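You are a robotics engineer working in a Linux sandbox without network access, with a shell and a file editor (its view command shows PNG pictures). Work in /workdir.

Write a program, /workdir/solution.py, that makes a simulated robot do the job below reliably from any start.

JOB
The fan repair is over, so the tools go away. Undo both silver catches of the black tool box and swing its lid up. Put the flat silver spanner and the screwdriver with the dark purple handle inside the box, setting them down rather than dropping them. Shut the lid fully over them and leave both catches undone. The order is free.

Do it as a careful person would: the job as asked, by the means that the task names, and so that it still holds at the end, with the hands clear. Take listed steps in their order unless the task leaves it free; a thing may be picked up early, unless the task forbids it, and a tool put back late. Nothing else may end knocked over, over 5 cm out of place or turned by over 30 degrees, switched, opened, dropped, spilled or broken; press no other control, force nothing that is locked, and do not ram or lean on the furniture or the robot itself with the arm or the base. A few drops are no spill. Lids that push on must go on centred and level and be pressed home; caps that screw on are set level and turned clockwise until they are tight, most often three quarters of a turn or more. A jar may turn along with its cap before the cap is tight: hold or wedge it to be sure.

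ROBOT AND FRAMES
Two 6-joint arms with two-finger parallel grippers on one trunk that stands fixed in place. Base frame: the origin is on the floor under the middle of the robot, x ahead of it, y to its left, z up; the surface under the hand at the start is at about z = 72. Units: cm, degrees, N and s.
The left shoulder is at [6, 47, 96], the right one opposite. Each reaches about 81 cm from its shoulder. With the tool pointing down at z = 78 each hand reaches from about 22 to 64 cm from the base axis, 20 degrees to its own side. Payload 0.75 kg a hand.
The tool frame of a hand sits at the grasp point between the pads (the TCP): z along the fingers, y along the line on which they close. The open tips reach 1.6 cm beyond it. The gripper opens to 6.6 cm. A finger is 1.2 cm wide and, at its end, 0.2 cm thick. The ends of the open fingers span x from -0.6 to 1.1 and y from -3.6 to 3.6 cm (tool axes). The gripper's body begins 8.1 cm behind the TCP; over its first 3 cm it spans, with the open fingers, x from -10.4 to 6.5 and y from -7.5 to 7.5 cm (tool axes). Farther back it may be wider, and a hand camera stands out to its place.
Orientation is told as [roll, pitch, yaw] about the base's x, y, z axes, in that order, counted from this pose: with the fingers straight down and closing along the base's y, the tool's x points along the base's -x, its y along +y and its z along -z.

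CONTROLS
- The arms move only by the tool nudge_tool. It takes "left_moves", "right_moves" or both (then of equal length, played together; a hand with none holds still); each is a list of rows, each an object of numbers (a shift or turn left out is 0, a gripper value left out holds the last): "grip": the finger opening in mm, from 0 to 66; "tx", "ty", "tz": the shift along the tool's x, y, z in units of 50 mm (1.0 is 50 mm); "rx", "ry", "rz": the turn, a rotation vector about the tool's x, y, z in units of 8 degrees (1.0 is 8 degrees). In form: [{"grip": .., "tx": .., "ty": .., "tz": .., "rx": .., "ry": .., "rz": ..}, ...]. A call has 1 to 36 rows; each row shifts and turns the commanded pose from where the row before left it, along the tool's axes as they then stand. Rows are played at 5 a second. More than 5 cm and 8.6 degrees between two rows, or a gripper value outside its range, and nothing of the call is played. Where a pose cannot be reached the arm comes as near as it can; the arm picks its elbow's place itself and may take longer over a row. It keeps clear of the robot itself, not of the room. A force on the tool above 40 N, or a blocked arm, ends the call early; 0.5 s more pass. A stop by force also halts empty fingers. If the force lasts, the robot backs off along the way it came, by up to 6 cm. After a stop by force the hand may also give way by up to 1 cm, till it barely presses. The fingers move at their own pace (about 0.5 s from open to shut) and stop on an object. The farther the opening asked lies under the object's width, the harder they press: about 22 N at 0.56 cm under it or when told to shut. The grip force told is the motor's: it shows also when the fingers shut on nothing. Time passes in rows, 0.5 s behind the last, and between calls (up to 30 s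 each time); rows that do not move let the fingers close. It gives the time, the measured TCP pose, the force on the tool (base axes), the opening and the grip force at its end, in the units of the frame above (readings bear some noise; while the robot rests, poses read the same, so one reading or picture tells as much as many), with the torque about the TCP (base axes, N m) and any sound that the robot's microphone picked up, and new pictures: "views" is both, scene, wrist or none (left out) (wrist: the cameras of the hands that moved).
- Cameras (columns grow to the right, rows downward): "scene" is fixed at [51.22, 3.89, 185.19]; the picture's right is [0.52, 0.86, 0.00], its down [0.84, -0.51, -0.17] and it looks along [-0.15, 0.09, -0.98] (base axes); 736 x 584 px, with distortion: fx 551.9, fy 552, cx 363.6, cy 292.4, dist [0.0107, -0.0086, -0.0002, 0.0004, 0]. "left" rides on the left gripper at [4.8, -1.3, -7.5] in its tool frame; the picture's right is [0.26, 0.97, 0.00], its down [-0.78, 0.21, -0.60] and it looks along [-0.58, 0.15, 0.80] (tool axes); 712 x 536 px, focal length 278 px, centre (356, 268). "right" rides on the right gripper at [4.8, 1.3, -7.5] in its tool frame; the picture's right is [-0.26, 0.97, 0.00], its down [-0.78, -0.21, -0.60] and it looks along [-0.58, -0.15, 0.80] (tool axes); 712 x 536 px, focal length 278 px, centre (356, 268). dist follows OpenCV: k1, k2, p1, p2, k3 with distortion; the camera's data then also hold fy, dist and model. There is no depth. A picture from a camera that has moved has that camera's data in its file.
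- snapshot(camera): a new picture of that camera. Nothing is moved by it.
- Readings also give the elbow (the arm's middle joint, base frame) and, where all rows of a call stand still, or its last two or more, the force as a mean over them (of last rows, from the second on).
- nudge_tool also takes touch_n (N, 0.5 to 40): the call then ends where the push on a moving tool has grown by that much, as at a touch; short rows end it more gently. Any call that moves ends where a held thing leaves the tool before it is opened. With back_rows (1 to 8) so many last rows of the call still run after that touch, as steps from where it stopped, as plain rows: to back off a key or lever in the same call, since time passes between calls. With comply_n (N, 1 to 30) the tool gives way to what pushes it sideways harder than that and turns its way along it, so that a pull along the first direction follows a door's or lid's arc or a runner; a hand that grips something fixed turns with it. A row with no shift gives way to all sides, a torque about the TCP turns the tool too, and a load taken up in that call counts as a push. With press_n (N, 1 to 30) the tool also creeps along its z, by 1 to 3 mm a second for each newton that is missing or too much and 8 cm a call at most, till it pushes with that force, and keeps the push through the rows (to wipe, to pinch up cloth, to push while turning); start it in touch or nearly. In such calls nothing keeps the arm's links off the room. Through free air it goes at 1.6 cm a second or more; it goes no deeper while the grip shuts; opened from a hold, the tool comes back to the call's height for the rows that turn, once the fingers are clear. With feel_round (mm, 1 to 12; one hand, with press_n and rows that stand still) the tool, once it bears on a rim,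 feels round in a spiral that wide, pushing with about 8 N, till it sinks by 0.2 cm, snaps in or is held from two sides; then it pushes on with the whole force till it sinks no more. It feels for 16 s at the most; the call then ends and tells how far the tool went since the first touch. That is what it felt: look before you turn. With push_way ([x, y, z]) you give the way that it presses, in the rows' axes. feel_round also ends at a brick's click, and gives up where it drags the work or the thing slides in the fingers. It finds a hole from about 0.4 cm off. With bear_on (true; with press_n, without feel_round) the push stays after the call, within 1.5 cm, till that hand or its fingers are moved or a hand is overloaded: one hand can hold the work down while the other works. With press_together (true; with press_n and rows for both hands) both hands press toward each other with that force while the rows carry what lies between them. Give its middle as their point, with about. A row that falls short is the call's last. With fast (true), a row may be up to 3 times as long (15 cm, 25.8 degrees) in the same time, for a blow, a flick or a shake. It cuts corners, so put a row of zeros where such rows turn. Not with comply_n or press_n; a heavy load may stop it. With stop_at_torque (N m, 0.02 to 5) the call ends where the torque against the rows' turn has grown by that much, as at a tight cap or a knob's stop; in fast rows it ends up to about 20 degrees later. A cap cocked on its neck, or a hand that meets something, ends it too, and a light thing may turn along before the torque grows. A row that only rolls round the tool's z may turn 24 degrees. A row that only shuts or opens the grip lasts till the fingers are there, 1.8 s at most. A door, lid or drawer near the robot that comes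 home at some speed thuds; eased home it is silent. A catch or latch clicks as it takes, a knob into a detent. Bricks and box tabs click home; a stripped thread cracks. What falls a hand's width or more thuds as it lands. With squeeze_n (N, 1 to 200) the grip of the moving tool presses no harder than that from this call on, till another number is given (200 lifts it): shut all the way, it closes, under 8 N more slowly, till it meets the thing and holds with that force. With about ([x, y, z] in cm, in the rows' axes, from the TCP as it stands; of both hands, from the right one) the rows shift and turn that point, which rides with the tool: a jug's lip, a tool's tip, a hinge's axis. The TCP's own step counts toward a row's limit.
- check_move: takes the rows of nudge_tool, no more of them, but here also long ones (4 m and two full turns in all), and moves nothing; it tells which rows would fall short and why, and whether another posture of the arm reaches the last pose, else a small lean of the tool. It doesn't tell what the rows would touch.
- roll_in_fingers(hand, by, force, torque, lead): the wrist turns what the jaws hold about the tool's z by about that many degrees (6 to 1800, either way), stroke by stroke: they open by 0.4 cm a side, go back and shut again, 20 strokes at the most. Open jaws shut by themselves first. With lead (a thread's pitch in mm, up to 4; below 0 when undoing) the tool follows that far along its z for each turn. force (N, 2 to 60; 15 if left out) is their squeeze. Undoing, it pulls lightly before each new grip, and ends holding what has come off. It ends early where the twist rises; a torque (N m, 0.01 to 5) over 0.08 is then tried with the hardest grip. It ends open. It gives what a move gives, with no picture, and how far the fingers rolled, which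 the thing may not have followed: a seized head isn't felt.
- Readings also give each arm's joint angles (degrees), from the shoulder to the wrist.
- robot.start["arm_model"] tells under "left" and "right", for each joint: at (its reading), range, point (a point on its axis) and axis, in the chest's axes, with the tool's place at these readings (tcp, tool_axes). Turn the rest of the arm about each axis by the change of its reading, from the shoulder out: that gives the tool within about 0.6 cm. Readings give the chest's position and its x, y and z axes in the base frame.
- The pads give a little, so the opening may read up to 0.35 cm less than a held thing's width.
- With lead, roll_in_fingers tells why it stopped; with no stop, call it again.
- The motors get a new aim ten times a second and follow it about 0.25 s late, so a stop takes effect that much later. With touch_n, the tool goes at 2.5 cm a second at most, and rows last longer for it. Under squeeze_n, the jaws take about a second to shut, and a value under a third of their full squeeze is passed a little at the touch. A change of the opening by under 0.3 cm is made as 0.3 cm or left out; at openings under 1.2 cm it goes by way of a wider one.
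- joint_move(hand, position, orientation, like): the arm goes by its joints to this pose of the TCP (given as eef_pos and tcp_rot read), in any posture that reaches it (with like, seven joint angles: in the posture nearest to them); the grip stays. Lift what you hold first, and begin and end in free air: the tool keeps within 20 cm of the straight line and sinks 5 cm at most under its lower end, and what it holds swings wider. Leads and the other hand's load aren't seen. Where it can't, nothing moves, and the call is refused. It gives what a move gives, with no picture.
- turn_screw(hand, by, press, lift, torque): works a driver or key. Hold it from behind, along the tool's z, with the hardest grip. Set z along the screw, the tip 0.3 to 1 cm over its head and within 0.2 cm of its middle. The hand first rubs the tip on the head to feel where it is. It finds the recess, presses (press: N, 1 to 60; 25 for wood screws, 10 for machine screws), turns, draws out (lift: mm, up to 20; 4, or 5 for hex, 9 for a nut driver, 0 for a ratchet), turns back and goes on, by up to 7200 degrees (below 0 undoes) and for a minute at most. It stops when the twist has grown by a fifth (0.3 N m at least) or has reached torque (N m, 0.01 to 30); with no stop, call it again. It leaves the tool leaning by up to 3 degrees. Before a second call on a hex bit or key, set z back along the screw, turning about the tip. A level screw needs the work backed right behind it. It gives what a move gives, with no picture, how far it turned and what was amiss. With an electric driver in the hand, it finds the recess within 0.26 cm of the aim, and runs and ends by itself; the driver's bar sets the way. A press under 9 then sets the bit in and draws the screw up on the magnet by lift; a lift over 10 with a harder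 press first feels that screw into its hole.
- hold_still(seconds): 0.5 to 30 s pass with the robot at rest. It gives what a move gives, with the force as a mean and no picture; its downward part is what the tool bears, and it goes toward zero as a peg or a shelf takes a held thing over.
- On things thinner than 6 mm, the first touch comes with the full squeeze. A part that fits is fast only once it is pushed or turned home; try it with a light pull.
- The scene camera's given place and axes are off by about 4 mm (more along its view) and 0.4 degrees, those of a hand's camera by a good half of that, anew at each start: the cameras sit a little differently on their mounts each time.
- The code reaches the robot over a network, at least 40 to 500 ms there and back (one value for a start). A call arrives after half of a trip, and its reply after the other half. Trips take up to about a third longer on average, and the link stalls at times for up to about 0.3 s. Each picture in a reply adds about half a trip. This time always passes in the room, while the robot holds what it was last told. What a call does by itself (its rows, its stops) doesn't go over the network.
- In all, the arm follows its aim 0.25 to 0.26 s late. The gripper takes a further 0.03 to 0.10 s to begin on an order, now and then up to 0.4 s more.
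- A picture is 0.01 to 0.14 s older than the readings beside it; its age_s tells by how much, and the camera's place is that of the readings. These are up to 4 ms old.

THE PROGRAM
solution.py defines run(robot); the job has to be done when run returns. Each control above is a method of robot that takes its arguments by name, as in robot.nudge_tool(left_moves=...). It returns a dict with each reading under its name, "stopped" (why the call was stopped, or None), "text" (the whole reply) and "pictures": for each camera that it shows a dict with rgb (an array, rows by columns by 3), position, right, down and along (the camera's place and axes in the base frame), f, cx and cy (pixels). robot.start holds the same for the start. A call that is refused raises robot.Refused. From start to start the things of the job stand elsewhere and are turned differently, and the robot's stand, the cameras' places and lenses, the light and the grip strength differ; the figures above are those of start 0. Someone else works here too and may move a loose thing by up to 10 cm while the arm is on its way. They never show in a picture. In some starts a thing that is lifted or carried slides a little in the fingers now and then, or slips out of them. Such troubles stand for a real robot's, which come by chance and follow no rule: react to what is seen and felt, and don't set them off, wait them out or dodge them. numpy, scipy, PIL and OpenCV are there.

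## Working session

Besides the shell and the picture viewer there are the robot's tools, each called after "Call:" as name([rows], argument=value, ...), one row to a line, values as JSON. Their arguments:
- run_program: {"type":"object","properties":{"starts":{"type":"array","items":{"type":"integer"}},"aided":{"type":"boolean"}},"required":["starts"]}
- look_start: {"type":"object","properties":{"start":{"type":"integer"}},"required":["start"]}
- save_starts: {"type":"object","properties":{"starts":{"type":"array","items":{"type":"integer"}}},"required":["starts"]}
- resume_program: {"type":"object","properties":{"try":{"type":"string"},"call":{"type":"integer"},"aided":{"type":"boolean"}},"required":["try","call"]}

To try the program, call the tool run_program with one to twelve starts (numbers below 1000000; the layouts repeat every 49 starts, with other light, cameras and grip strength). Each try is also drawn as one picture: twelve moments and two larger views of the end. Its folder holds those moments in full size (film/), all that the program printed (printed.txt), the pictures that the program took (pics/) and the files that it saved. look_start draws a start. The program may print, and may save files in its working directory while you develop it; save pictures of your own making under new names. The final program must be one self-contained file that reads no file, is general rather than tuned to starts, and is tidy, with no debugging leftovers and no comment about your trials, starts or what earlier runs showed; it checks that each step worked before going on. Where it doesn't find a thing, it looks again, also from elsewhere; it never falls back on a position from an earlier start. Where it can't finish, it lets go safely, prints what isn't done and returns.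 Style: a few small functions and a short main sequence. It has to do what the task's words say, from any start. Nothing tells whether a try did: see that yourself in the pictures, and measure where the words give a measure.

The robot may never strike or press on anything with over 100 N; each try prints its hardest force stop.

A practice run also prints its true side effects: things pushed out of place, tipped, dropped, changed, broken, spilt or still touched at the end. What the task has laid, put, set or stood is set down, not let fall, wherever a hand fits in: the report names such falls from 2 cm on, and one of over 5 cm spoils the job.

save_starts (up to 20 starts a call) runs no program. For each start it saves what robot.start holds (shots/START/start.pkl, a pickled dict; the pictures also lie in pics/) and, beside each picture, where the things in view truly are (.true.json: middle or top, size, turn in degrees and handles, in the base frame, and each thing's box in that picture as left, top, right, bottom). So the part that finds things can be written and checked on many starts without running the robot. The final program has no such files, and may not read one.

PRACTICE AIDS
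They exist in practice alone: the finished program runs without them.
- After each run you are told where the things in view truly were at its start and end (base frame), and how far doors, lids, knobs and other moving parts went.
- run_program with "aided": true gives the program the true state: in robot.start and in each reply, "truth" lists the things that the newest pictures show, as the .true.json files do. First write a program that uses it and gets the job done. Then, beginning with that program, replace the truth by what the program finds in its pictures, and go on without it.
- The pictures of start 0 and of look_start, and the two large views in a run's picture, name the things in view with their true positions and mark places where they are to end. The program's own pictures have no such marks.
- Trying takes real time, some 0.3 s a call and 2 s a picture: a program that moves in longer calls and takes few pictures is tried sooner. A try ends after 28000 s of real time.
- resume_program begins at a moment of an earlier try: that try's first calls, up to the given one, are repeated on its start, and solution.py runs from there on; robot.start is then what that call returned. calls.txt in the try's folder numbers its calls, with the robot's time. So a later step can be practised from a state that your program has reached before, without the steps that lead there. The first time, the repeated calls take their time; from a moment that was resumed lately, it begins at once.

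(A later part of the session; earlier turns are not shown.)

```bash
cd /workdir && cat mk.sh && ls src dev && wc -l src/*.py && cat src/p1.py
```

```text
#!/bin/bash
cd /workdir; cat src/p*.py dev/util.py dev/$1.py > solution.py; python -m py_compile solution.py
dev:
arm0.py
cal1.py
cal2.py
cal3.py
cal4.py
cam.py
chk.py
e1.py
e10.py
e11.py
e12.py
e13.py
e14.py
e15.py
e16.py
e2.py
e3.py
e4.py
e5.py
e6.py
e7.py
e8.py
e9.py
ex.py
fitlid.py
kin.py
lag.py
lag2.py
lib.py
lib0.py
sfm1.py
sfm2.py
sfm3.py
sfm4.py
t1.py
t10.py
t11.py
t12.py
t13.py
t14.py
t15.py
t16.py
t17.py
t18.py
t19.py
t2.py
t20.py
t21.py
t22.py
t23.py
t3.py
t4.py
t5.py
t6.py
t7.py
t8.py
t9.py
util.py

src:
p1.py
p2.py
p3.py
p4.py
p45.py
p5.py
p6.py
  300 src/p1.py
  203 src/p2.py
  100 src/p3.py
   67 src/p4.py
   72 src/p45.py
  173 src/p5.py
  131 src/p6.py
 1046 total
"""Put the spanner and the screwdriver away in the tool box. Units: cm and degrees."""
import itertools

import cv2
import numpy as np
from scipy.ndimage import map_coordinates
from scipy.spatial import Delaunay
from scipy.spatial.transform import Rotation

X, Y, Z = 0, 1, 2
TABLE = 72.0


class Unfinished(Exception):
    """A step of the job could not be done."""


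# ---------------------------------------------------------------- geometry

def shift(x=0.0, y=0.0, z=0.0):
    """Translations as 4x4 matrices; the arguments broadcast."""
    offset = np.stack(np.broadcast_arrays(x, y, z), -1)
    pose = np.tile(np.eye(4), offset.shape[:-1] + (1, 1))
    pose[..., :3, 3] = offset
    return pose


def rot(axis, angle):
    """Rotations about X, Y or Z as 4x4 matrices."""
    i, j = (axis + 1) % 3, (axis + 2) % 3
    pose = np.tile(np.eye(4), np.shape(angle) + (1, 1))
    pose[..., i, i] = pose[..., j, j] = np.cos(np.radians(angle))
    pose[..., j, i] = np.sin(np.radians(angle))
    pose[..., i, j] = -pose[..., j, i]
    return pose


def small_pose(values):
    return shift(*values[:3]) @ rot(X, values[3]) @ rot(Y, values[4]) @ rot(Z, values[5])


def place(pose, points):
    """Points (n, 3) of a frame, seen from outside it."""
    return np.asarray(points, float) @ np.swapaxes(pose[..., :3, :3], -1, -2) + pose[..., None, :3, 3]


def unit(vectors):
    return vectors / np.linalg.norm(vectors, axis=-1, keepdims=True)


def angle_of(y, x):
    return np.degrees(np.arctan2(y, x))


def wrapped(angle):
    return (angle + 180) % 360 - 180


def step_size(step):
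    """Length of a motion in cm, 2.5 degrees of turn counting as 1 cm."""
    turn = np.degrees(np.arccos(np.clip((np.trace(step, axis1=-2, axis2=-1) - 2) / 2, -1, 1)))
    return np.maximum(np.linalg.norm(step[..., :3, 3], axis=-1), turn / 2.5)


def fraction(step, share):
    part = shift(*share * step[:3, 3])
    part[:3, :3] = Rotation.from_rotvec(share * Rotation.from_matrix(step[:3, :3]).as_rotvec()).as_matrix()
    return part


def resampled(points, lengths):
    """Evenly spaced points on a polyline, at most one unit of the given segment lengths apart."""
    along = np.r_[0, np.cumsum(lengths + 1e-6)]
    stops = np.linspace(0, along[-1], int(along[-1]) + 2)
    return np.stack([np.interp(stops, along, column) for column in points.T], -1)


def grid(*axes):
    """All combinations of the given values, one flat array per axis."""
    return [a.ravel() for a in np.meshgrid(*axes, indexing="ij")]


def choices(*axes):
    """Like grid, as columns that broadcast against the steps of a path."""
    return [column[:, None] for column in grid(*axes)]


inverse = np.linalg.inv

# ---------------------------------------------------------------- the arms

LOWEST = np.array([-45, -55, 27, -168, 12, -168])
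HIGHEST = np.array([95, 66, 150, 168, 121, 168])
HAND_LENGTH, TIP = 19.97, 1.6


def link_poses(side, q):
    """Frames of the upper arm, the forearm and the tool; side is 1 (right) or -1 (left)."""
    q = np.moveaxis(np.asarray(q, float), -1, 0)
    upper = shift(6, -47 * side, 96) @ rot(Z, side * q[0]) @ rot(Y, q[1])
    fore = upper @ shift(5.95, 0, 30) @ rot(Y, q[2])
    wrist = fore @ shift(z=30) @ rot(Z, side * q[3]) @ rot(Y, q[4]) @ rot(Z, side * q[5])
    return upper, fore, wrist @ shift(z=HAND_LENGTH)


def joints_for(side, tool):
    """Joint angles that give these tool poses; NaN where there are none."""
    x, y, z = np.moveaxis((tool @ shift(z=-HAND_LENGTH))[..., :3, 3] - [6, -47 * side, 96], -1, 0)
    upper, kink = np.hypot(5.95, 30), angle_of(5.95, 30)
    bend = np.arccos(np.clip((x * x + y * y + z * z - upper ** 2 - 900) / (60 * upper), -1, 1))
    waist, elbow = angle_of(y, x), np.degrees(bend) + kink
    shoulder = angle_of(np.hypot(x, y), z) - angle_of(30 * np.sin(bend), upper + 30 * np.cos(bend)) - kink
    rest = rot(Y, -shoulder - elbow) @ rot(Z, -waist) @ tool
    q = np.stack([side * waist, shoulder, elbow, side * angle_of(rest[..., 1, 2], rest[..., 0, 2]),
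                  np.degrees(np.arccos(np.clip(rest[..., 2, 2], -1, 1))),
                  side * angle_of(rest[..., 2, 1], -rest[..., 2, 0])], -1)
    return np.where(((q >= LOWEST) & (q <= HIGHEST)).all(-1, keepdims=True), q, np.nan)


def gravity_load(q):
    """Rough gravity torque on each joint, in N m."""
    _, shoulder, elbow, roll, pitch, _ = np.moveaxis(np.radians(q), -1, 0)
    fore = shoulder + elbow
    hand = np.sin(fore) * np.cos(pitch) + np.cos(fore) * np.cos(roll) * np.sin(pitch)
    at_elbow = 3.3 * np.sin(fore) + 0.65 * hand
    at_shoulder = at_elbow + 5.7 * np.sin(shoulder) + 1.1 * np.cos(shoulder)
    return at_shoulder[..., None] * np.eye(6)[1] + at_elbow[..., None] * np.eye(6)[2]


def servo_lag(q, way):
    """How far the command leads the joints while they move the given way (-1 to 1)."""
    load = gravity_load(q)
    return way * ([0.15, 0.5, 0.25, 0.25, 0.27, 0.18] + 0.09 * abs(load)) - load * [0, 0.22, 0.13, 0, 0, 0]


class Arm:
    """One arm, moved in true joint angles: reading errors and joint friction are made up for."""

    def __init__(self, robot, hand):
        self.robot, self.hand, self.side = robot, hand, 1 if hand == "right" else -1
        self.errors = np.zeros(14)      # joint offsets (6), sag (2), camera mount (6)
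        self.reply, self.heard = robot.start, ""
        self.command, self.way = self.tool, np.zeros(6)
        self.grip = 6.6

    @property
    def reading(self):
        return np.delete(self.reply[self.hand + "_joint angles"], 2)

    @property
    def gap(self):
        return self.reply[self.hand + "_finger_gap"]

    @property
    def joints(self):
        return self.corrected(self.reading, self.errors)

    @property
    def tool(self):
        return link_poses(self.side, self.joints)[2]

    @staticmethod
    def corrected(reading, errors):
        return reading + errors[:6] + gravity_load(reading) * np.r_[0, errors[6:8], 0, 0, 0]

    def camera_pose(self, reading, errors):
        mount = shift(4.8, 1.3 * self.side, -7.5) @ rot(Z, 90 + 14.83 * self.side) @ rot(X, -36.65)
        return link_poses(self.side, self.corrected(reading, errors))[2] @ small_pose(errors[8:]) @ mount

    def follow(self, path, grips=None, pace=2.5, free=True, **options):
        """Go through joint waypoints, about pace cm a row. Tells whether the arm got through."""
        grips = np.r_[self.grip, np.broadcast_to(self.grip if grips is None else grips, len(path))]
        points = np.c_[np.vstack([self.joints, path]), grips]
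        points = resampled(points, abs(np.diff(points, axis=0)).max(1) / 2)
        tools = link_poses(self.side, points[:, :6])[2]
        steps = np.maximum(step_size(inverse(tools[:-1]) @ tools[1:]), abs(np.diff(points, axis=0)).max(1) / 3)
        points = resampled(points, steps / pace)
        for first in range(0, len(points) - 1, 32):
            if not self.play(points[first:first + 33], free, **(options if first + 33 >= len(points) else {})):
                return False
        return True

    def play(self, points, free, **options):
        """One call of the robot; in free air its reply also corrects the tracked command."""
        rows = []
        for before, point in zip(points, points[1:]):
            q = point[:6]
            self.way = np.clip(self.way + (q - before[:6]) / 0.12, -1, 1)
            goal = link_poses(self.side, 2 * q - self.corrected(q, self.errors) + servo_lag(q, self.way))[2]
            step = inverse(self.command) @ goal
            step = fraction(step, min(1, 3.3 / (step_size(step) + 1e-9)))
            self.command = self.command @ step
            turn = Rotation.from_matrix(step[:3, :3]).as_rotvec(degrees=True)
            values = np.r_[step[:3, 3] / 5, turn / 8, np.clip(10 * point[6], 0, 66)]
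            rows.append(dict(zip(("tx", "ty", "tz", "rx", "ry", "rz", "grip"), values.tolist())))
        self.grip = points[-1, 6]
        self.reply = self.robot.nudge_tool(**{self.hand + "_moves": rows + [{}] * 2}, **options)
        self.heard += "".join(line for line in self.reply["text"].splitlines() if "heard" in line)
        if self.reply["stopped"]:
            self.command, self.way = link_poses(self.side, self.reading)[2], np.zeros(6)
            return False
        slip = inverse(self.command) @ link_poses(self.side, self.reading + servo_lag(self.reading, self.way))[2]
        if free:
            self.command = self.command @ fraction(slip, 0.8 * min(1, 1.5 / (step_size(slip) + 1e-9)))
        return step_size(slip) < 4

    def settle(self, q, within=0.12):
        """Home in on a joint pose in free air."""
        goal = link_poses(self.side, q)[2]
        for _ in range(4):
            if np.linalg.norm(place(self.tool, [[0, 0, TIP]]) - place(goal, [[0, 0, TIP]])) < within:
                break
            self.follow([q])


# ---------------------------------------------------------------- keeping clear

def hand_shape(gap, fingers=5):
    """Balls (x, y, z, radius) that cover the hand, in the tool frame; fewer finger sections leave out the tips."""
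    balls = [(0, 0, z, 3.6) for z in (-13, -17, -20)] + [(5, 0, -8, 2.0), (-8, 0, -10.5, 2.6), (-7, 0, -13, 3.2)]
    balls += [(x, y, -9.8, 1.8) for x in (-1.2, 1.2) for y in (-5.9, -3, 0, 3, 5.9)]
    for back, thick, half in ((8, 2.4, 3.3), (6, 2.4, 3.0), (3.5, 1.6, 1.9), (1.5, 0.8, 1.1), (0.15, 0.3, 0.6))[:fingers]:
        balls += [(0.2 + i * (half - thick / 2), j * (gap + thick) / 2, TIP - back, thick / 2)
                  for i in (-1, 1) for j in (-1, 1)]
    return np.array(balls)


def block(frame, low, high):
    """An obstacle: the inverse of its centre's pose, and its half sizes."""
    low, high = np.array(low, float), np.array(high, float)
    return inverse(frame @ shift(*(low + high) / 2)), (high - low) / 2


def distance(blocks, points):
    """Distance of points (..., n, 3) from the nearest obstacle."""
    nearest = np.inf
    for to_block, half in blocks:
        out = abs(place(to_block, points)) - half
        nearest = np.minimum(nearest, np.linalg.norm(np.maximum(out, 0), axis=-1) + np.minimum(out.max(-1), 0))
    return nearest


def clearance(side, q, shape, blocks):
    """Least room between the obstacles and the arm with this hand shape; -9 out of reach."""
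    _, fore, tool = link_poses(side, q)
    points = np.concatenate([place(tool, shape[:, :3]), place(fore, [(0, 0, z) for z in range(0, 30, 5)])], -2)
    return np.nan_to_num((distance(blocks, points) - np.r_[shape[:, 3], [3.8] * 6]).min(-1), nan=-9)


ROBOT = [block(np.eye(4), (-30, -60, 78), (18, 60, 83.5)), block(np.eye(4), (-25, -8, 78), (-8, 8, 200))]
WALLS = [block(np.eye(4), (-50, -120, 0), (150, -76, 200)), block(np.eye(4), (-50, 85, 0), (150, 120, 200))]


def table_top(height=0.0):
    return [block(np.eye(4), (-50, -120, 0), (150, 120, TABLE + height))]


def route(arm, goal, shape, blocks, room=3.0):
    """Joint waypoints to the goal that keep the room asked for, or as much as the ends have."""
    start, rng = arm.joints, np.random.default_rng(0)
    at_start, at_goal = clearance(arm.side, [start, goal], shape, blocks)
    share = np.linspace(0, 1, 33)[1:-1]
    needed = np.minimum(room, np.minimum(at_start + 12 * share, at_goal + 12 * (1 - share))) - 0.3
    for spread in (0, 8, 16, 16, 30, 30, 45):
        vias = np.array([2 * start + goal, start + 2 * goal]) / 3
        vias = vias + spread * (rng.normal(size=(150, 1, 6)) + 0.6 * rng.normal(size=(150, 2, 6)))
        vias = np.clip(vias[:150 if spread else 1], LOWEST, HIGHEST)
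        ways = np.concatenate([np.tile(start, (len(vias), 1, 1)), vias, np.tile(goal, (len(vias), 1, 1))], 1)
        weights = np.maximum(1 - abs(3 * share[:, None] - np.arange(4)), 0)
        clear = (clearance(arm.side, weights @ ways, shape, blocks) >= needed).all(1)
        if clear.any():
            return ways[clear][np.linalg.norm(np.diff(ways[clear], axis=1), axis=2).sum(1).argmin(), 1:]
    raise Unfinished(f"no free way for the {arm.hand} arm")


def travel(arm, goal, blocks, grip=None, load=(), **options):
    """Move through free air to a joint pose."""
    shape = np.vstack([hand_shape(arm.gap), hand_shape(arm.gap if grip is None else grip), *load])
    for pace in (2.5, 1.2, 1.2):
        if arm.follow(route(arm, goal, shape, blocks), grip, pace, **options):
            return
    raise Unfinished(f"the {arm.hand} arm is held up on its way")


def path_costs(arm, tools, shape, blocks, room=0.3):
    """How hard these tool paths (paths, poses, 4, 4) are on the arm; infinite where the reach or the room is lacking."""
    q = joints_for(arm.side, tools)
    strain = np.maximum(1 - np.minimum(q - LOWEST, HIGHEST - q) / [10, 10, 20, 20, 20, 20], 0).sum(-1).max(-1)
    jump = abs(np.diff(q, axis=1)).max((1, 2))
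    costs = np.where(jump < 30, 2 * strain + jump / 30, np.inf)
    spare = clearance(arm.side, q[jump < 30], shape, blocks).min(-1) - room
    costs[jump < 30] += np.where(spare < 0, np.inf, np.maximum(1.5 - spare, 0))
    return costs


def best_path(arms, tools, cost, shape, blocks):
    """The easiest of these tool paths as (cost, arm, joint path); no arm if none can be followed."""
    costs = cost + np.array([path_costs(arm, tools, shape, blocks) for arm in arms])
    hand, index = np.unravel_index(costs.argmin(), costs.shape)
    return costs.min(), arms[hand] if costs.min() < np.inf else None, joints_for(arms[hand].side, tools[index])
```

```bash
cd /workdir && cat src/p2.py src/p3.py
```

```text
# ---------------------------------------------------------------- pictures

class View:
    """A picture; a hand's picture keeps the arm and its joint readings."""

    def __init__(self, picture, arm=None):
        self.arm, self.reading = arm, arm and arm.reading
        self.rgb = picture["rgb"]
        self.lens = np.array([[picture["f"], 0, picture["cx"] - 0.5],
                              [0, picture.get("fy", picture["f"]), picture["cy"] - 0.5], [0, 0, 1]])
        if "dist" in picture:
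            self.rgb = cv2.undistort(self.rgb, self.lens, np.array(picture["dist"]))
        self.told = shift(*picture["position"])
        self.told[:3, :3] = np.column_stack([picture["right"], picture["down"], picture["along"]])
        self.pose = arm.camera_pose(arm.reading, arm.errors) if arm else self.told
        self.logs = np.log(cv2.GaussianBlur(self.rgb.astype(np.float32), (0, 0), 0.7) + 4)
        self.warmth, self.light = self.logs[..., 0] - self.logs[..., 2], self.logs.mean(-1)

    def pixels(self, points):
        seen = place(inverse(self.pose), points) @ self.lens.T
        return seen[..., :2] / np.maximum(seen[..., 2:], 1e-3)

    def rays(self, pixels):
        return unit(np.c_[pixels, np.ones(len(pixels))] @ inverse(self.lens).T)

    def unhidden(self, pixels):
        """Which pixels the open fingers leave free."""
        return (pixels[..., 1] < 175) | (abs(pixels[..., 0] - 356) < 70) | (self.arm is None)

    def sample(self, image, pixels):
        """Values at these pixels; NaN outside the picture and on the fingers."""
        values = map_coordinates(image, [pixels[..., 1], pixels[..., 0]], order=1, cval=np.nan)
        return np.where(self.unhidden(pixels), values, np.nan)


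def fit(misses, values, sigmas, tolerance, means):
    """Two robust Gauss-Newton steps; misses beyond the tolerance count less and less."""
    for _ in range(2):
        now = misses(values)
        weights = 1 / np.hypot(tolerance, now) / np.sqrt(2)
        slopes = np.array([misses(values + 1e-3 * step) - now for step in np.diag(sigmas)]) * weights / 1e-3
        pull = slopes @ (weights * now) + (values - means) / sigmas
        values = values - sigmas * np.linalg.solve(slopes @ slopes.T + np.eye(len(values)), pull)
    return values


def turned(poses, vectors):
    return (poses[..., :3, :3] @ vectors[..., None])[..., 0]


def joined(parts):
    return [np.concatenate(column) for column in zip(*parts)]


# ---------------------------------------------------------------- finding the box

HINGE = shift(-10.7, 0, 84.4)       # in the box's frame: x out of its front, z the height
BODY_PROFILE = [(0.8, 72), (0.35, 84.3)]       # (inset from 40 x 21 cm, height)
LID_PROFILE = [(0, 84.4), (0.4, 88.5), (0.56, 89.1), (1.0, 89.54), (1.6, 89.7)]
SHUT, OPEN = 0, 105
CATCH_PIVOT, CATCH_SPACING = shift(10.7, 0, 82.3), 11.2


def flat_pose(values):
    return shift(values[0], values[1]) @ rot(Z, values[2])


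def lid_swing(angle):
    """The motion of the lid in the box's frame."""
    return HINGE @ rot(Y, -np.asarray(angle)) @ inverse(HINGE)


def outline(eye, lid, count):
    """Points on the box's silhouette from an eye (box frame), their edges' directions and outward normals."""
    parts = []
    for swing, profile in [(0, BODY_PROFILE), (lid, LID_PROFILE)] if lid else [(0, BODY_PROFILE[:1] + LID_PROFILE)]:
        rings = place(lid_swing(swing), [[(i * (10.5 - inset), j * (20 - inset), z)
                                          for i, j in ((1, 1), (-1, 1), (-1, -1), (1, -1))] for inset, z in profile])
        starts, edges = rings.reshape(-1, 3), (np.roll(rings, 1, axis=1) - rings).reshape(-1, 3)
        normals = unit(np.cross(starts - eye, edges))
        normals *= np.sign(normals @ (eye - starts.mean(0)))[:, None]
        outer = (normals @ (starts - eye).T).max(1) < 1e-6
        parts.append(joined([((starts + share * edges)[outer], edges[outer], normals[outer])
                             for share in np.linspace(0.14, 0.86, count)]))
    if lid:
        parts = [[column[((own[0] - eye) @ other[2].T).max(1) > 2] for column in own] for own, other in (parts, parts[::-1])]
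    return joined(parts)


def find_edges(view, box, lid, reach):
    """Look across the outline for the step from box to background: points, directions and the rays that saw them."""
    points, edges, normals = outline(place(inverse(box), view.pose[None, :3, 3])[0], lid, 24)
    pixels = view.pixels(place(box, points))
    across = unit(view.pixels(place(box, points + 0.05 * normals)) - pixels)
    steps = np.arange(-reach - 1, reach + 1.1, 0.25)
    profile = view.sample(view.warmth + 0.3 * view.light, pixels[:, None] + steps[:, None] * across[:, None])
    rise = np.nan_to_num(profile[:, 8:] - profile[:, :-8])
    seen = rise.max(1) > 0.14
    return points[seen], edges[seen], view.rays(pixels + steps[4:-4][rise.argmax(1), None] * across)[seen]


def edge_misses(cameras, points, edges, rays):
    """By how many pixels the rays pass the box's edges, for cameras in the box's frame."""
    return 278 * (unit(np.cross(turned(cameras, rays), edges)) * unit(points - cameras[..., :3, 3])).sum(1)


def find_box(view, lid, near, spread, turn):
    """The box as (x, y, heading) around a guess in a scene picture, and the share of its outline that shows."""
    x, y = grid(near[0] + np.arange(-spread, spread + 1), near[1] + np.arange(-spread, spread + 1))
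    best = (-np.inf,)
    for heading in near[2] + np.arange(-turn, turn + 1, 3):
        eye = place(inverse(flat_pose((*near[:2], heading))), view.pose[None, :3, 3])[0]
        points, _, normals = outline(eye, lid, 6)
        outside, inside = (view.sample(view.warmth + 0.3 * view.light,
                                       view.pixels(place(flat_pose((x, y, heading)), points + out * normals)))
                           for out in (0.9, -0.9))
        steps = np.clip((outside - inside) / 0.35, -0.3, 1)
        scores = np.nansum(steps, 1) / len(points)
        top = scores.argmax()
        best = max(best, (scores[top], x[top], y[top], heading, np.nanmean(steps[top])))
    box = np.array(best[1:4], float)
    for reach in (6, 4, 2, 2):
        found = find_edges(view, flat_pose(box), lid, reach)
        box = fit(lambda at: edge_misses(inverse(flat_pose(at)) @ view.pose, *found), box, np.ones(3), reach / 8, box)
    return box, best[4]


def catch_shine(views, box):
    """How much brighter than the wall beside them the places of the shut catches look."""
    shines = [0.0]
    for view, y in itertools.product(views, (-CATCH_SPACING, CATCH_SPACING)):
        spots = place(flat_pose(box), [(11.7, y, 84), (10.5, y / 2, 83), (10.5, y * 1.5, 83)])
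        if unit(view.pose[:3, 3] - spots[0]) @ flat_pose(box)[:3, 0] > 0.35:
            light = view.sample(view.light, view.pixels(spots))
            shines.append(light[0] - light[1:].max())
    return np.nanmedian(shines)


# ---------------------------------------------------------------- calibration

ARM_SIGMAS = np.r_[1, 0.6, 0.6, 4, 1.5, 2, 0.04, 0.1, [0.25] * 3, [0.3] * 3]
SCENE_SIGMAS = np.r_[0.4, 0.4, 0.8, [0.4] * 3]


def features(view):
    """SIFT features as rays and descriptors."""
    grey = (255 * (cv2.cvtColor(view.rgb, cv2.COLOR_RGB2GRAY) / 255) ** 0.6).astype(np.uint8)
    spots, looks = cv2.SIFT_create(2000, contrastThreshold=0.012).detectAndCompute(grey, None)
    pixels = np.array([spot.pt for spot in spots]) - 0.25
    keep = view.unhidden(pixels)
    return view.rays(pixels[keep]), np.sqrt(looks / looks.sum(1, keepdims=True))[keep]


def matches(views):
    """Pairs of rays to the same spot: first views, their rays, second views, their rays."""
    found, poses, pairs = [features(view) for view in views], np.array([view.pose for view in views]), []
    for i, j in zip(*np.triu_indices(len(views), 1)):
        gaps = np.sqrt(np.maximum(2 - 2 * found[i][1] @ found[j][1].T, 0))
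        best, two = gaps.argmin(1), np.partition(gaps, 1, axis=1)
        sure = (two[:, 0] < 0.78 * two[:, 1]) & (gaps.argmin(0)[best] == np.arange(len(best)))
        pair = np.full(sure.sum(), i), found[i][0][sure], np.full(sure.sum(), j), found[j][0][best[sure]]
        near = abs(ray_misses(poses, *pair)) < 50
        pairs.append([column[near & (near.sum() >= 8)] for column in pair])
    return joined(pairs)


def ray_misses(poses, i, first, j, second):
    """By how many pixels matched rays pass each other."""
    base, first, second = unit(poses[i, :3, 3] - poses[j, :3, 3]), turned(poses[i], first), turned(poses[j], second)
    across = np.cross(base, first), np.cross(base, second)
    return 278 * (across[0] * second).sum(1) / np.sqrt((across[0] ** 2 + across[1] ** 2).sum(1))


def calibrate(arms, views, scene, box):
    """Fit both arms' errors, the scene camera's and the box's place to all pictures.

    The views come arm by arm. Gives the scene camera's pose, the box and the median miss in pixels."""
    readings = [np.reshape([view.reading for view in views if view.arm is arm], (-1, 6)) for arm in arms]
    pairs, views = matches(views), views + [scene]

    def cameras(values):
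        hands = [arm.camera_pose(*known) for arm, *known in zip(arms, readings, values[:28].reshape(2, 14))]
        return np.concatenate(hands + [[scene.told @ small_pose(values[28:34])]])

    def misses(values):
        poses = cameras(values)
        in_box = inverse(flat_pose(values[34:])) @ poses
        return np.r_[ray_misses(poses, *pairs), edge_misses(in_box[seen_by], *edges)]

    values = means = np.r_[np.zeros(34), box]
    for tolerance, reach in ((12, 0), (6, 0), (3, 0), (1.5, 0), (0.8, 0), (4, 16), (2, 8), (1, 4), (0.6, 2.5), (0.5, 2.5)):
        for view, pose in zip(views, cameras(values)):
            view.pose = pose
        found = [find_edges(view, flat_pose(values[34:]), SHUT, reach) for view in (views if reach else [scene])]
        edges = joined(found)
        seen_by = np.repeat(np.arange(-len(found), 0), [len(part[0]) for part in found])
        values = fit(misses, values, np.r_[ARM_SIGMAS, ARM_SIGMAS, SCENE_SIGMAS, 2, 2, 2], tolerance, means)
    arms[0].errors, arms[1].errors = values[:28].reshape(2, 14)
    for view, pose in zip(views, cameras(values)):
        view.pose = pose
    return values[34:], np.median(abs(misses(values)))


# ---------------------------------------------------------------- paths at the box

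DOWN = rot(Y, 180)
PAD = shift(0.25, 0, TIP)       # the middle between the fingertips' ends


def box_blocks(box, lid, catches=()):
    """The box's walls, its lid with the handle, and the undone catches, as obstacles."""
    blocks = [block(box @ rot(Z, turn), (out - 0.8, -half, TABLE), (out, half, 84.3))
              for turn, out, half in ((0, 10.5, 20), (90, 20, 10.5), (180, 10.5, 20), (270, 20, 10.5))]
    blocks += [block(box @ shift(y=side * CATCH_SPACING), (10.5, -1.9, 80), (15.6, 1.9, 82.5)) for side in catches]
    if lid is not None:
        blocks += [block(box @ lid_swing(lid), (-10.2, -19.8, 84.4), (10.2, 19.8, 89.7)),
                   block(box @ lid_swing(lid), (-1.1, -8, 89.7), (1.1, 8, 91.7))]
    return blocks


def keyframes(*rows):
    """The columns of a table of key poses, with steps put in between."""
    return resampled(np.array(rows, float), np.full(len(rows) - 1, 2.0 - 1e-3)).T


def catch_paths(box, side):
    """Shut fingertips slide down the lid behind a catch's tab and lever it out and down."""
    out, up, late = np.array([(1.2, 8.5, 0), (0.3, 6.6, 0), (-0.1, 5.3, 0), (-0.1, 4.3, 0), (0.2, 3.2, 0), (1.5, 2.7, 0.3),
                              (2.7, 1.9, 0.6), (3.6, 0.5, 1), (3.9, -1.3, 1), (4.1, 1.5, 1), (4.1, 5, 1), (3.5, 9, 1)]).T
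    tilt, more, last_lean, roll, twist = choices(np.arange(-30, 31, 10), [0, 4, 8], [-5, 0, 5, 12], [90, -90], [-30, 0, 30])
    lean = (4 + abs(tilt) / 5 + more) * (1 - late) + last_lean * late
    tips = box @ CATCH_PIVOT @ shift(out, side * CATCH_SPACING, up) @ rot(X, tilt) @ rot(Y, lean)
    cost = abs(tilt) / 30 + (8 - more) / 4 + (12 - last_lean) / 20 + abs(twist) / 60
    return tips @ rot(Z, roll + late * twist) @ DOWN @ inverse(PAD), cost.ravel()


# Key poses of the lower fingertip at the lid's front edge:
# lid angle, distance out from the edge and up from it, depth under it, the hand's turn against the lid, finger gap.
LIFT_BY_LIP = [(0, 4, -0.7, 0, -15, 6.6), (0, -0.2, -0.7, 0, -15, 6.6), (1, -0.2, 0, 0, -22, 6.6), (5, -0.3, 0, 0, -28, 6.6)]
SWING_BY_RIM = [(8, -0.3, 0, 1.2, -18, 6.6), (15, -0.3, 0, 1.8, -10, 6.6), (27, -0.3, 0, 2, 5, 6.6),
                (40, -0.1, 0, 2, 22, 6.6), (50, 0.1, 0, 2, 35, 5), (52, 0.5, 1, 2, 42, 0), (57, 0.4, 0.55, 2, 55, 0),
                (62, 0.3, 0.2, 2, 70, 0), *[(angle, -0.1, 0, 2.2, 84, 0) for angle in (67, 80, 92, 104)],
                (104, -2.1, 0, 2.2, 84, 4), (104, -2.1, 0, -3.5, 84, 4)]
LOWER_BY_LIP = [(4, 0, 0, 0, -23, 6.6), (2.3, 0.9, 0, 0, -22, 6.6), (2.3, 5, 0, 0, -20, 6.6)]


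def rim_paths(box, keys):
    """One finger carries the lid by its lip, then by its rim; near upright the jaws pinch its front wall."""
    angle, out, up, depth, turn, gap = keys
    yaw, last_yaw, spot, roll = choices(np.arange(-45, 46, 15), np.arange(-45, 46, 15), [-15, -7, 0, 7, 15], [0, 180])
    cost = abs(yaw) / 45 + abs(last_yaw) / 90 + abs(spot) / 10
    yaw = yaw + (last_yaw - yaw) * np.minimum(angle / 63, 1)
    touch = box @ lid_swing(angle) @ shift(10.5 + out, spot * np.interp(angle, (25, 58), (0, 1)), 84.4 + up) @ rot(Y, turn)
    tips = touch @ shift(0.6 * abs(np.sin(np.radians(yaw))) - depth, 0, gap / 2) @ rot(Z, yaw)
    return tips @ rot(Y, -90) @ rot(Z, 90 + roll) @ inverse(PAD), cost.ravel()


def handle_paths(box, motions):
    """The jaws come down on the carry handle, take it through the motions (box frame) and draw back."""
    tilt, lean, spot, roll = choices(np.arange(-50, 51, 10), [0, 10, 20], [-4, 0, 4], [90, -90])
    cost = abs(tilt) / 100 + lean / 15 + abs(spot) / 20
    back = np.r_[4, np.zeros(len(motions)), 4]
    motions = np.concatenate([motions[:1], motions, motions[-1:]])
    grasp = box @ motions @ shift(0, spot, 91.2) @ rot(Y, lean) @ shift(z=0.6 * abs(np.sin(np.radians(tilt))) + lean / 50 - 1.1)
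    return grasp @ rot(X, tilt) @ shift(z=back) @ rot(Z, roll) @ DOWN @ inverse(PAD), cost.ravel()


def fork_paths(box, goal):
    """The open jaws straddle the carry handle, twist against it and so slide the box to the goal."""
    share, twist, back = keyframes((0, 60, 5), (0, 60, 0), (0, 33, 0), (0.5, 33, 0), (1, 33, 0), (1, 60, 0), (1, 60, 5))
    tilt, spot, roll = choices(np.arange(-40, 41, 10), [-2, 0, 2], [0, 180])
    way = 1 if goal[2] > box[2] else -1
    fork = flat_pose((box + share[:, None] * (goal - box)).T) @ shift(0, spot, 91.2) @ rot(Z, -way * twist) @ rot(Y, tilt)
    tips = fork @ shift(z=back + abs(tilt) / 200 - 1.1)
    return tips @ rot(Z, roll) @ DOWN @ inverse(PAD), (abs(tilt) / 40 + abs(spot) / 4).ravel()


def viewpoints(arm, target, blocks, spread, slant, nearest, farthest):
    """Joint poses in free air whose camera sees a place near the target (x, y, z) past the fingers."""
    draws = np.random.default_rng(1).uniform((-spread, -spread, 0, 0, nearest, 0), (spread, spread, 360, 1, farthest, 360), (6000, 6))
    x, y, around, aslant, away, roll = draws.T
    cameras = shift(*target) @ shift(x, y) @ rot(Z, around) @ rot(Y, 180 - slant * aslant ** 0.5) @ shift(z=-away)
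    mount = inverse(arm.tool) @ arm.camera_pose(arm.reading, arm.errors)
    q = joints_for(arm.side, cameras @ rot(Z, roll) @ rot(X, -22) @ inverse(mount))
    return q[clearance(arm.side, q, hand_shape(6.6), blocks) > 2.5]


def lookouts(arm, box, blocks, count=10):
    """A short tour of varied viewpoints round the box."""
    q = viewpoints(arm, (*box[:2], 89), blocks, 10, 60, 24, 42)
    q = q[q[:, 2] > 42][:4 * count]
    if len(q) < count:
        return []
    gaps = np.linalg.norm((q[:, None] - q) / [0.6, 0.8, 1, 1.2, 1, 2.5], axis=2)
    chosen = [np.linalg.norm(q - arm.joints, axis=1).argmin()]
    while len(chosen) < count:
        chosen.append(gaps[chosen].min(0).argmax())
    tour = [chosen.pop(0)]
    while chosen:
        tour.append(chosen.pop(np.linalg.norm(q[chosen] - q[tour[-1]], axis=1).argmin()))
    return q[tour]
```

```bash
cd /workdir && cat src/p4.py src/p45.py
```

```text
# ---------------------------------------------------------------- finding the tools

CELL = 0.25
SEEN = 0.42     # the least score of a tool that is really there


def silver(red, green, blue):
    return (red + green + blue) / 3 - 2 * np.maximum(red - blue - 0.15, 0)


def scarlet(red, green, blue):
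    return red - np.maximum(green, blue)


def purple(red, green, blue):
    return 6 * np.minimum((red + blue) / 2 - green, 0.3 - (red - green) / 2)


class Tool:
    """A tool along its own x. Stripes (colour, from, to, width) tell its look, balls (x, radius) its shape."""

    def __init__(self, name, height, width, balance, most_roll, stripes, balls):
        self.name, self.height, self.width, self.balance, self.stripes = name, height, width, balance, stripes
        self.opening, self.rolls = width + 1.7, np.arange(-most_roll, most_roll + 1, 5)
        self.shape = np.array([(x, 0, 0, radius) for x, radius in balls])
        self.spot = None        # where it was last seen: x, y, heading

    def held_by(self, arm):
        return abs(arm.gap - self.width) < 0.75


def tools_to_put_away():
    return [Tool("screwdriver", 1.4, 2.6, -4.5, 40, [(purple, -9, -3.5, 2.6), (scarlet, -0.7, 2, 1.3)],
                 [(-8.3, 1.4), (-6, 1.4), (-4, 1.4), (-2, 1.1), (1, 0.7), (4, 0.4), (7, 0.4), (9.3, 0.4)]),
            Tool("spanner", 0.4, 1.5, 0.0, 10, [(silver, x, x + 4.5, 1.5) for x in (-6.9, -2.4, 2.1)],
                 [(-7.5, 1.2), (-5, 0.8), (-2.5, 0.8), (0, 0.8), (2.5, 0.8), (5, 0.9), (7.2, 1.5)])]


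def top_view(view, frame, reach):
    """Log colours of a square of the frame's xy plane, rows along its y."""
    x, y = np.meshgrid(*[np.arange(-reach, reach + CELL / 2, CELL)] * 2)
    pixels = view.pixels(place(frame, np.stack([x, y, 0 * x], -1)))
    return np.array([view.sample(view.logs[..., channel], pixels) for channel in range(3)])


def find_tool(view, tool, near=(45, 10), reach=55):
    """The likeliest (x, y, heading) of a lying tool, and how well its stripes stand out from both their sides."""
    logs = top_view(view, shift(*near[:2], TABLE + tool.height), reach)
    maps = {colour: colour(*logs) for colour, *_ in tool.stripes}
    maps = {colour: np.fmax(values, np.nanmedian(values)) for colour, values in maps.items()}
    middle, best = reach / CELL, (0.0, None)
    for heading in range(0, 360, 3):
        turn = cv2.getRotationMatrix2D((middle, middle), heading, 1)
        turned_maps = {colour: cv2.warpAffine(values, turn, values.shape, borderMode=cv2.BORDER_REPLICATE)
                       for colour, values in maps.items()}
        score = 1.0
        for colour, start, end, width in tool.stripes:
            mean = cv2.blur(turned_maps[colour], (round((end - start) / CELL) | 1, round(0.85 * width / CELL) | 1))
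            sides = np.maximum(*(np.roll(mean, round(side * (width / 2 + 1.7) / CELL), 0) for side in (-1, 1)))
            score = score * np.roll(np.maximum(mean - sides, 0), -round((start + end) / 2 / CELL), 1)
        _, top, _, cell = cv2.minMaxLoc(score)
        x, y, _ = place(flat_pose((*near[:2], heading)), [(*CELL * (np.array(cell) - middle), 0)])[0]
        if top > best[0] and 17 < x < 67 and -40 < y < 62:
            best = top, np.array([x, y, heading])
    return best[1], best[0] ** (1 / len(tool.stripes))


# ---------------------------------------------------------------- paths at the tools

HOLDS = np.transpose(grid(np.arange(-40, 41, 10), [0, 180]))      # the hand's lean along a tool, and its flip
FLOOR = TABLE + 0.4     # inside the box
SET_ASIDE_COST = 4


class Surface:
    """A level surface: the resting poses that are to be tried on it, and how far its points are from other things."""
    REACH = 55

    def __init__(self, view, frame, rests):
        self.frame, self.rests = frame, rests
        logs = np.nan_to_num(top_view(view, frame, self.REACH))
        light = logs.mean(0)
        tint = logs - light
        usual = np.array([np.median(self.lookup(channel, rests[:, :3, 3])) for channel in tint])
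        odd = np.linalg.norm(tint - usual[:, None, None], axis=0) > 0.2
        odd |= cv2.morphologyEx(light, cv2.MORPH_TOPHAT, np.ones((17, 17))) > 0.4
        odd = cv2.morphologyEx(odd.astype(np.uint8), cv2.MORPH_OPEN, np.ones((2, 2)))
        self.room = CELL * cv2.distanceTransform(1 - odd, cv2.DIST_L2, 5)

    def lookup(self, image, points):
        cells = (place(inverse(self.frame), points) + self.REACH) / CELL
        return map_coordinates(image, [cells[..., 1], cells[..., 0]], order=1, mode="nearest")

    def crowding(self, poses, shape):
        """How deep a shape at these poses reaches into other things; tall things count as rare."""
        points = place(poses, shape[:, :3])
        likely = np.clip(1.5 - (points[..., 2] - shape[:, 3] - self.frame[2, 3]) / 6, 0, 1)
        return (likely * np.maximum(shape[:, 3] + 0.7 - self.lookup(self.room, points), 0)).sum(-1)

    def free_rests(self, tool, blocks, count):
        """The least crowded resting poses in which the tool fits between the obstacles."""
        poses = self.rests @ shift(z=tool.height)
        fits = (distance(blocks, place(poses, tool.shape[:, :3])) - tool.shape[:, 3]).min(-1) > 0.6
        costs = self.crowding(poses, tool.shape) + np.random.default_rng(2).uniform(0, 0.5, len(poses))
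        return self.rests[fits][np.argsort(costs[fits])[:count]]


def hand_paths(tool, rests, hold, roll):
    """The hand comes straight down to a tool that rests at these poses, until a fingertip bears on the surface."""
    lean, flip = hold
    (lean_sin, roll_sin), (lean_cos, roll_cos) = np.sin(np.radians([lean, roll])), np.cos(np.radians([lean, roll]))
    sink = ((tool.height - (tool.width / 2 + 0.2) * abs(roll_sin)) / roll_cos - 0.6 * abs(lean_sin)) / lean_cos
    grasp = rests @ shift(tool.balance, 0, tool.height) @ rot(X, roll) @ rot(Y, lean) @ rot(Z, flip)
    return shift(z=[13, 9, 6, 2.5, -0.2]) @ grasp[..., None, :, :] @ shift(z=-sink) @ DOWN @ inverse(PAD)


def held_shape(tool, hold):
    """The tool's balls in the frame of the hand that holds it."""
    in_hand = inverse(hand_paths(tool, np.eye(4), hold, 0)[-1]) @ shift(z=tool.height)
    return np.c_[place(in_hand, tool.shape[:, :3]), tool.shape[:, 3]]


class Handling:
    """What it costs to take a tool up or set it down, for each arm, hold and resting pose, at the best roll."""

    def __init__(self, arms, tool, rests, rolls, blocks, surface=None):
        self.rests = rests
        costs = np.full((len(arms), len(HOLDS), len(rests), len(rolls)), np.inf)
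        hand, body = hand_shape(tool.opening), hand_shape(0, 0)
        for (i, hold), (j, roll) in itertools.product(enumerate(HOLDS), enumerate(rolls)):
            if (place(hand_paths(tool, np.eye(4), hold, roll)[-1], body[:, :3])[:, 2] - body[:, 3]).min() > 1.5:
                paths, shape = hand_paths(tool, rests, hold, roll), np.vstack([hand, held_shape(tool, hold)])
                costs[:, i, :, j] = [path_costs(arm, paths[:, ::2], shape, blocks) for arm in arms]
                costs[:, i, :, j] += (hold[0] / 30) ** 2 + (roll / 25) ** 2
                if surface:
                    costs[:, i, :, j] += surface.crowding(paths[:, -1], hand) / 3 + surface.crowding(rests, tool.shape)
        self.costs, self.rolls = costs.min(-1), np.array(rolls)[costs.argmin(-1)]
```

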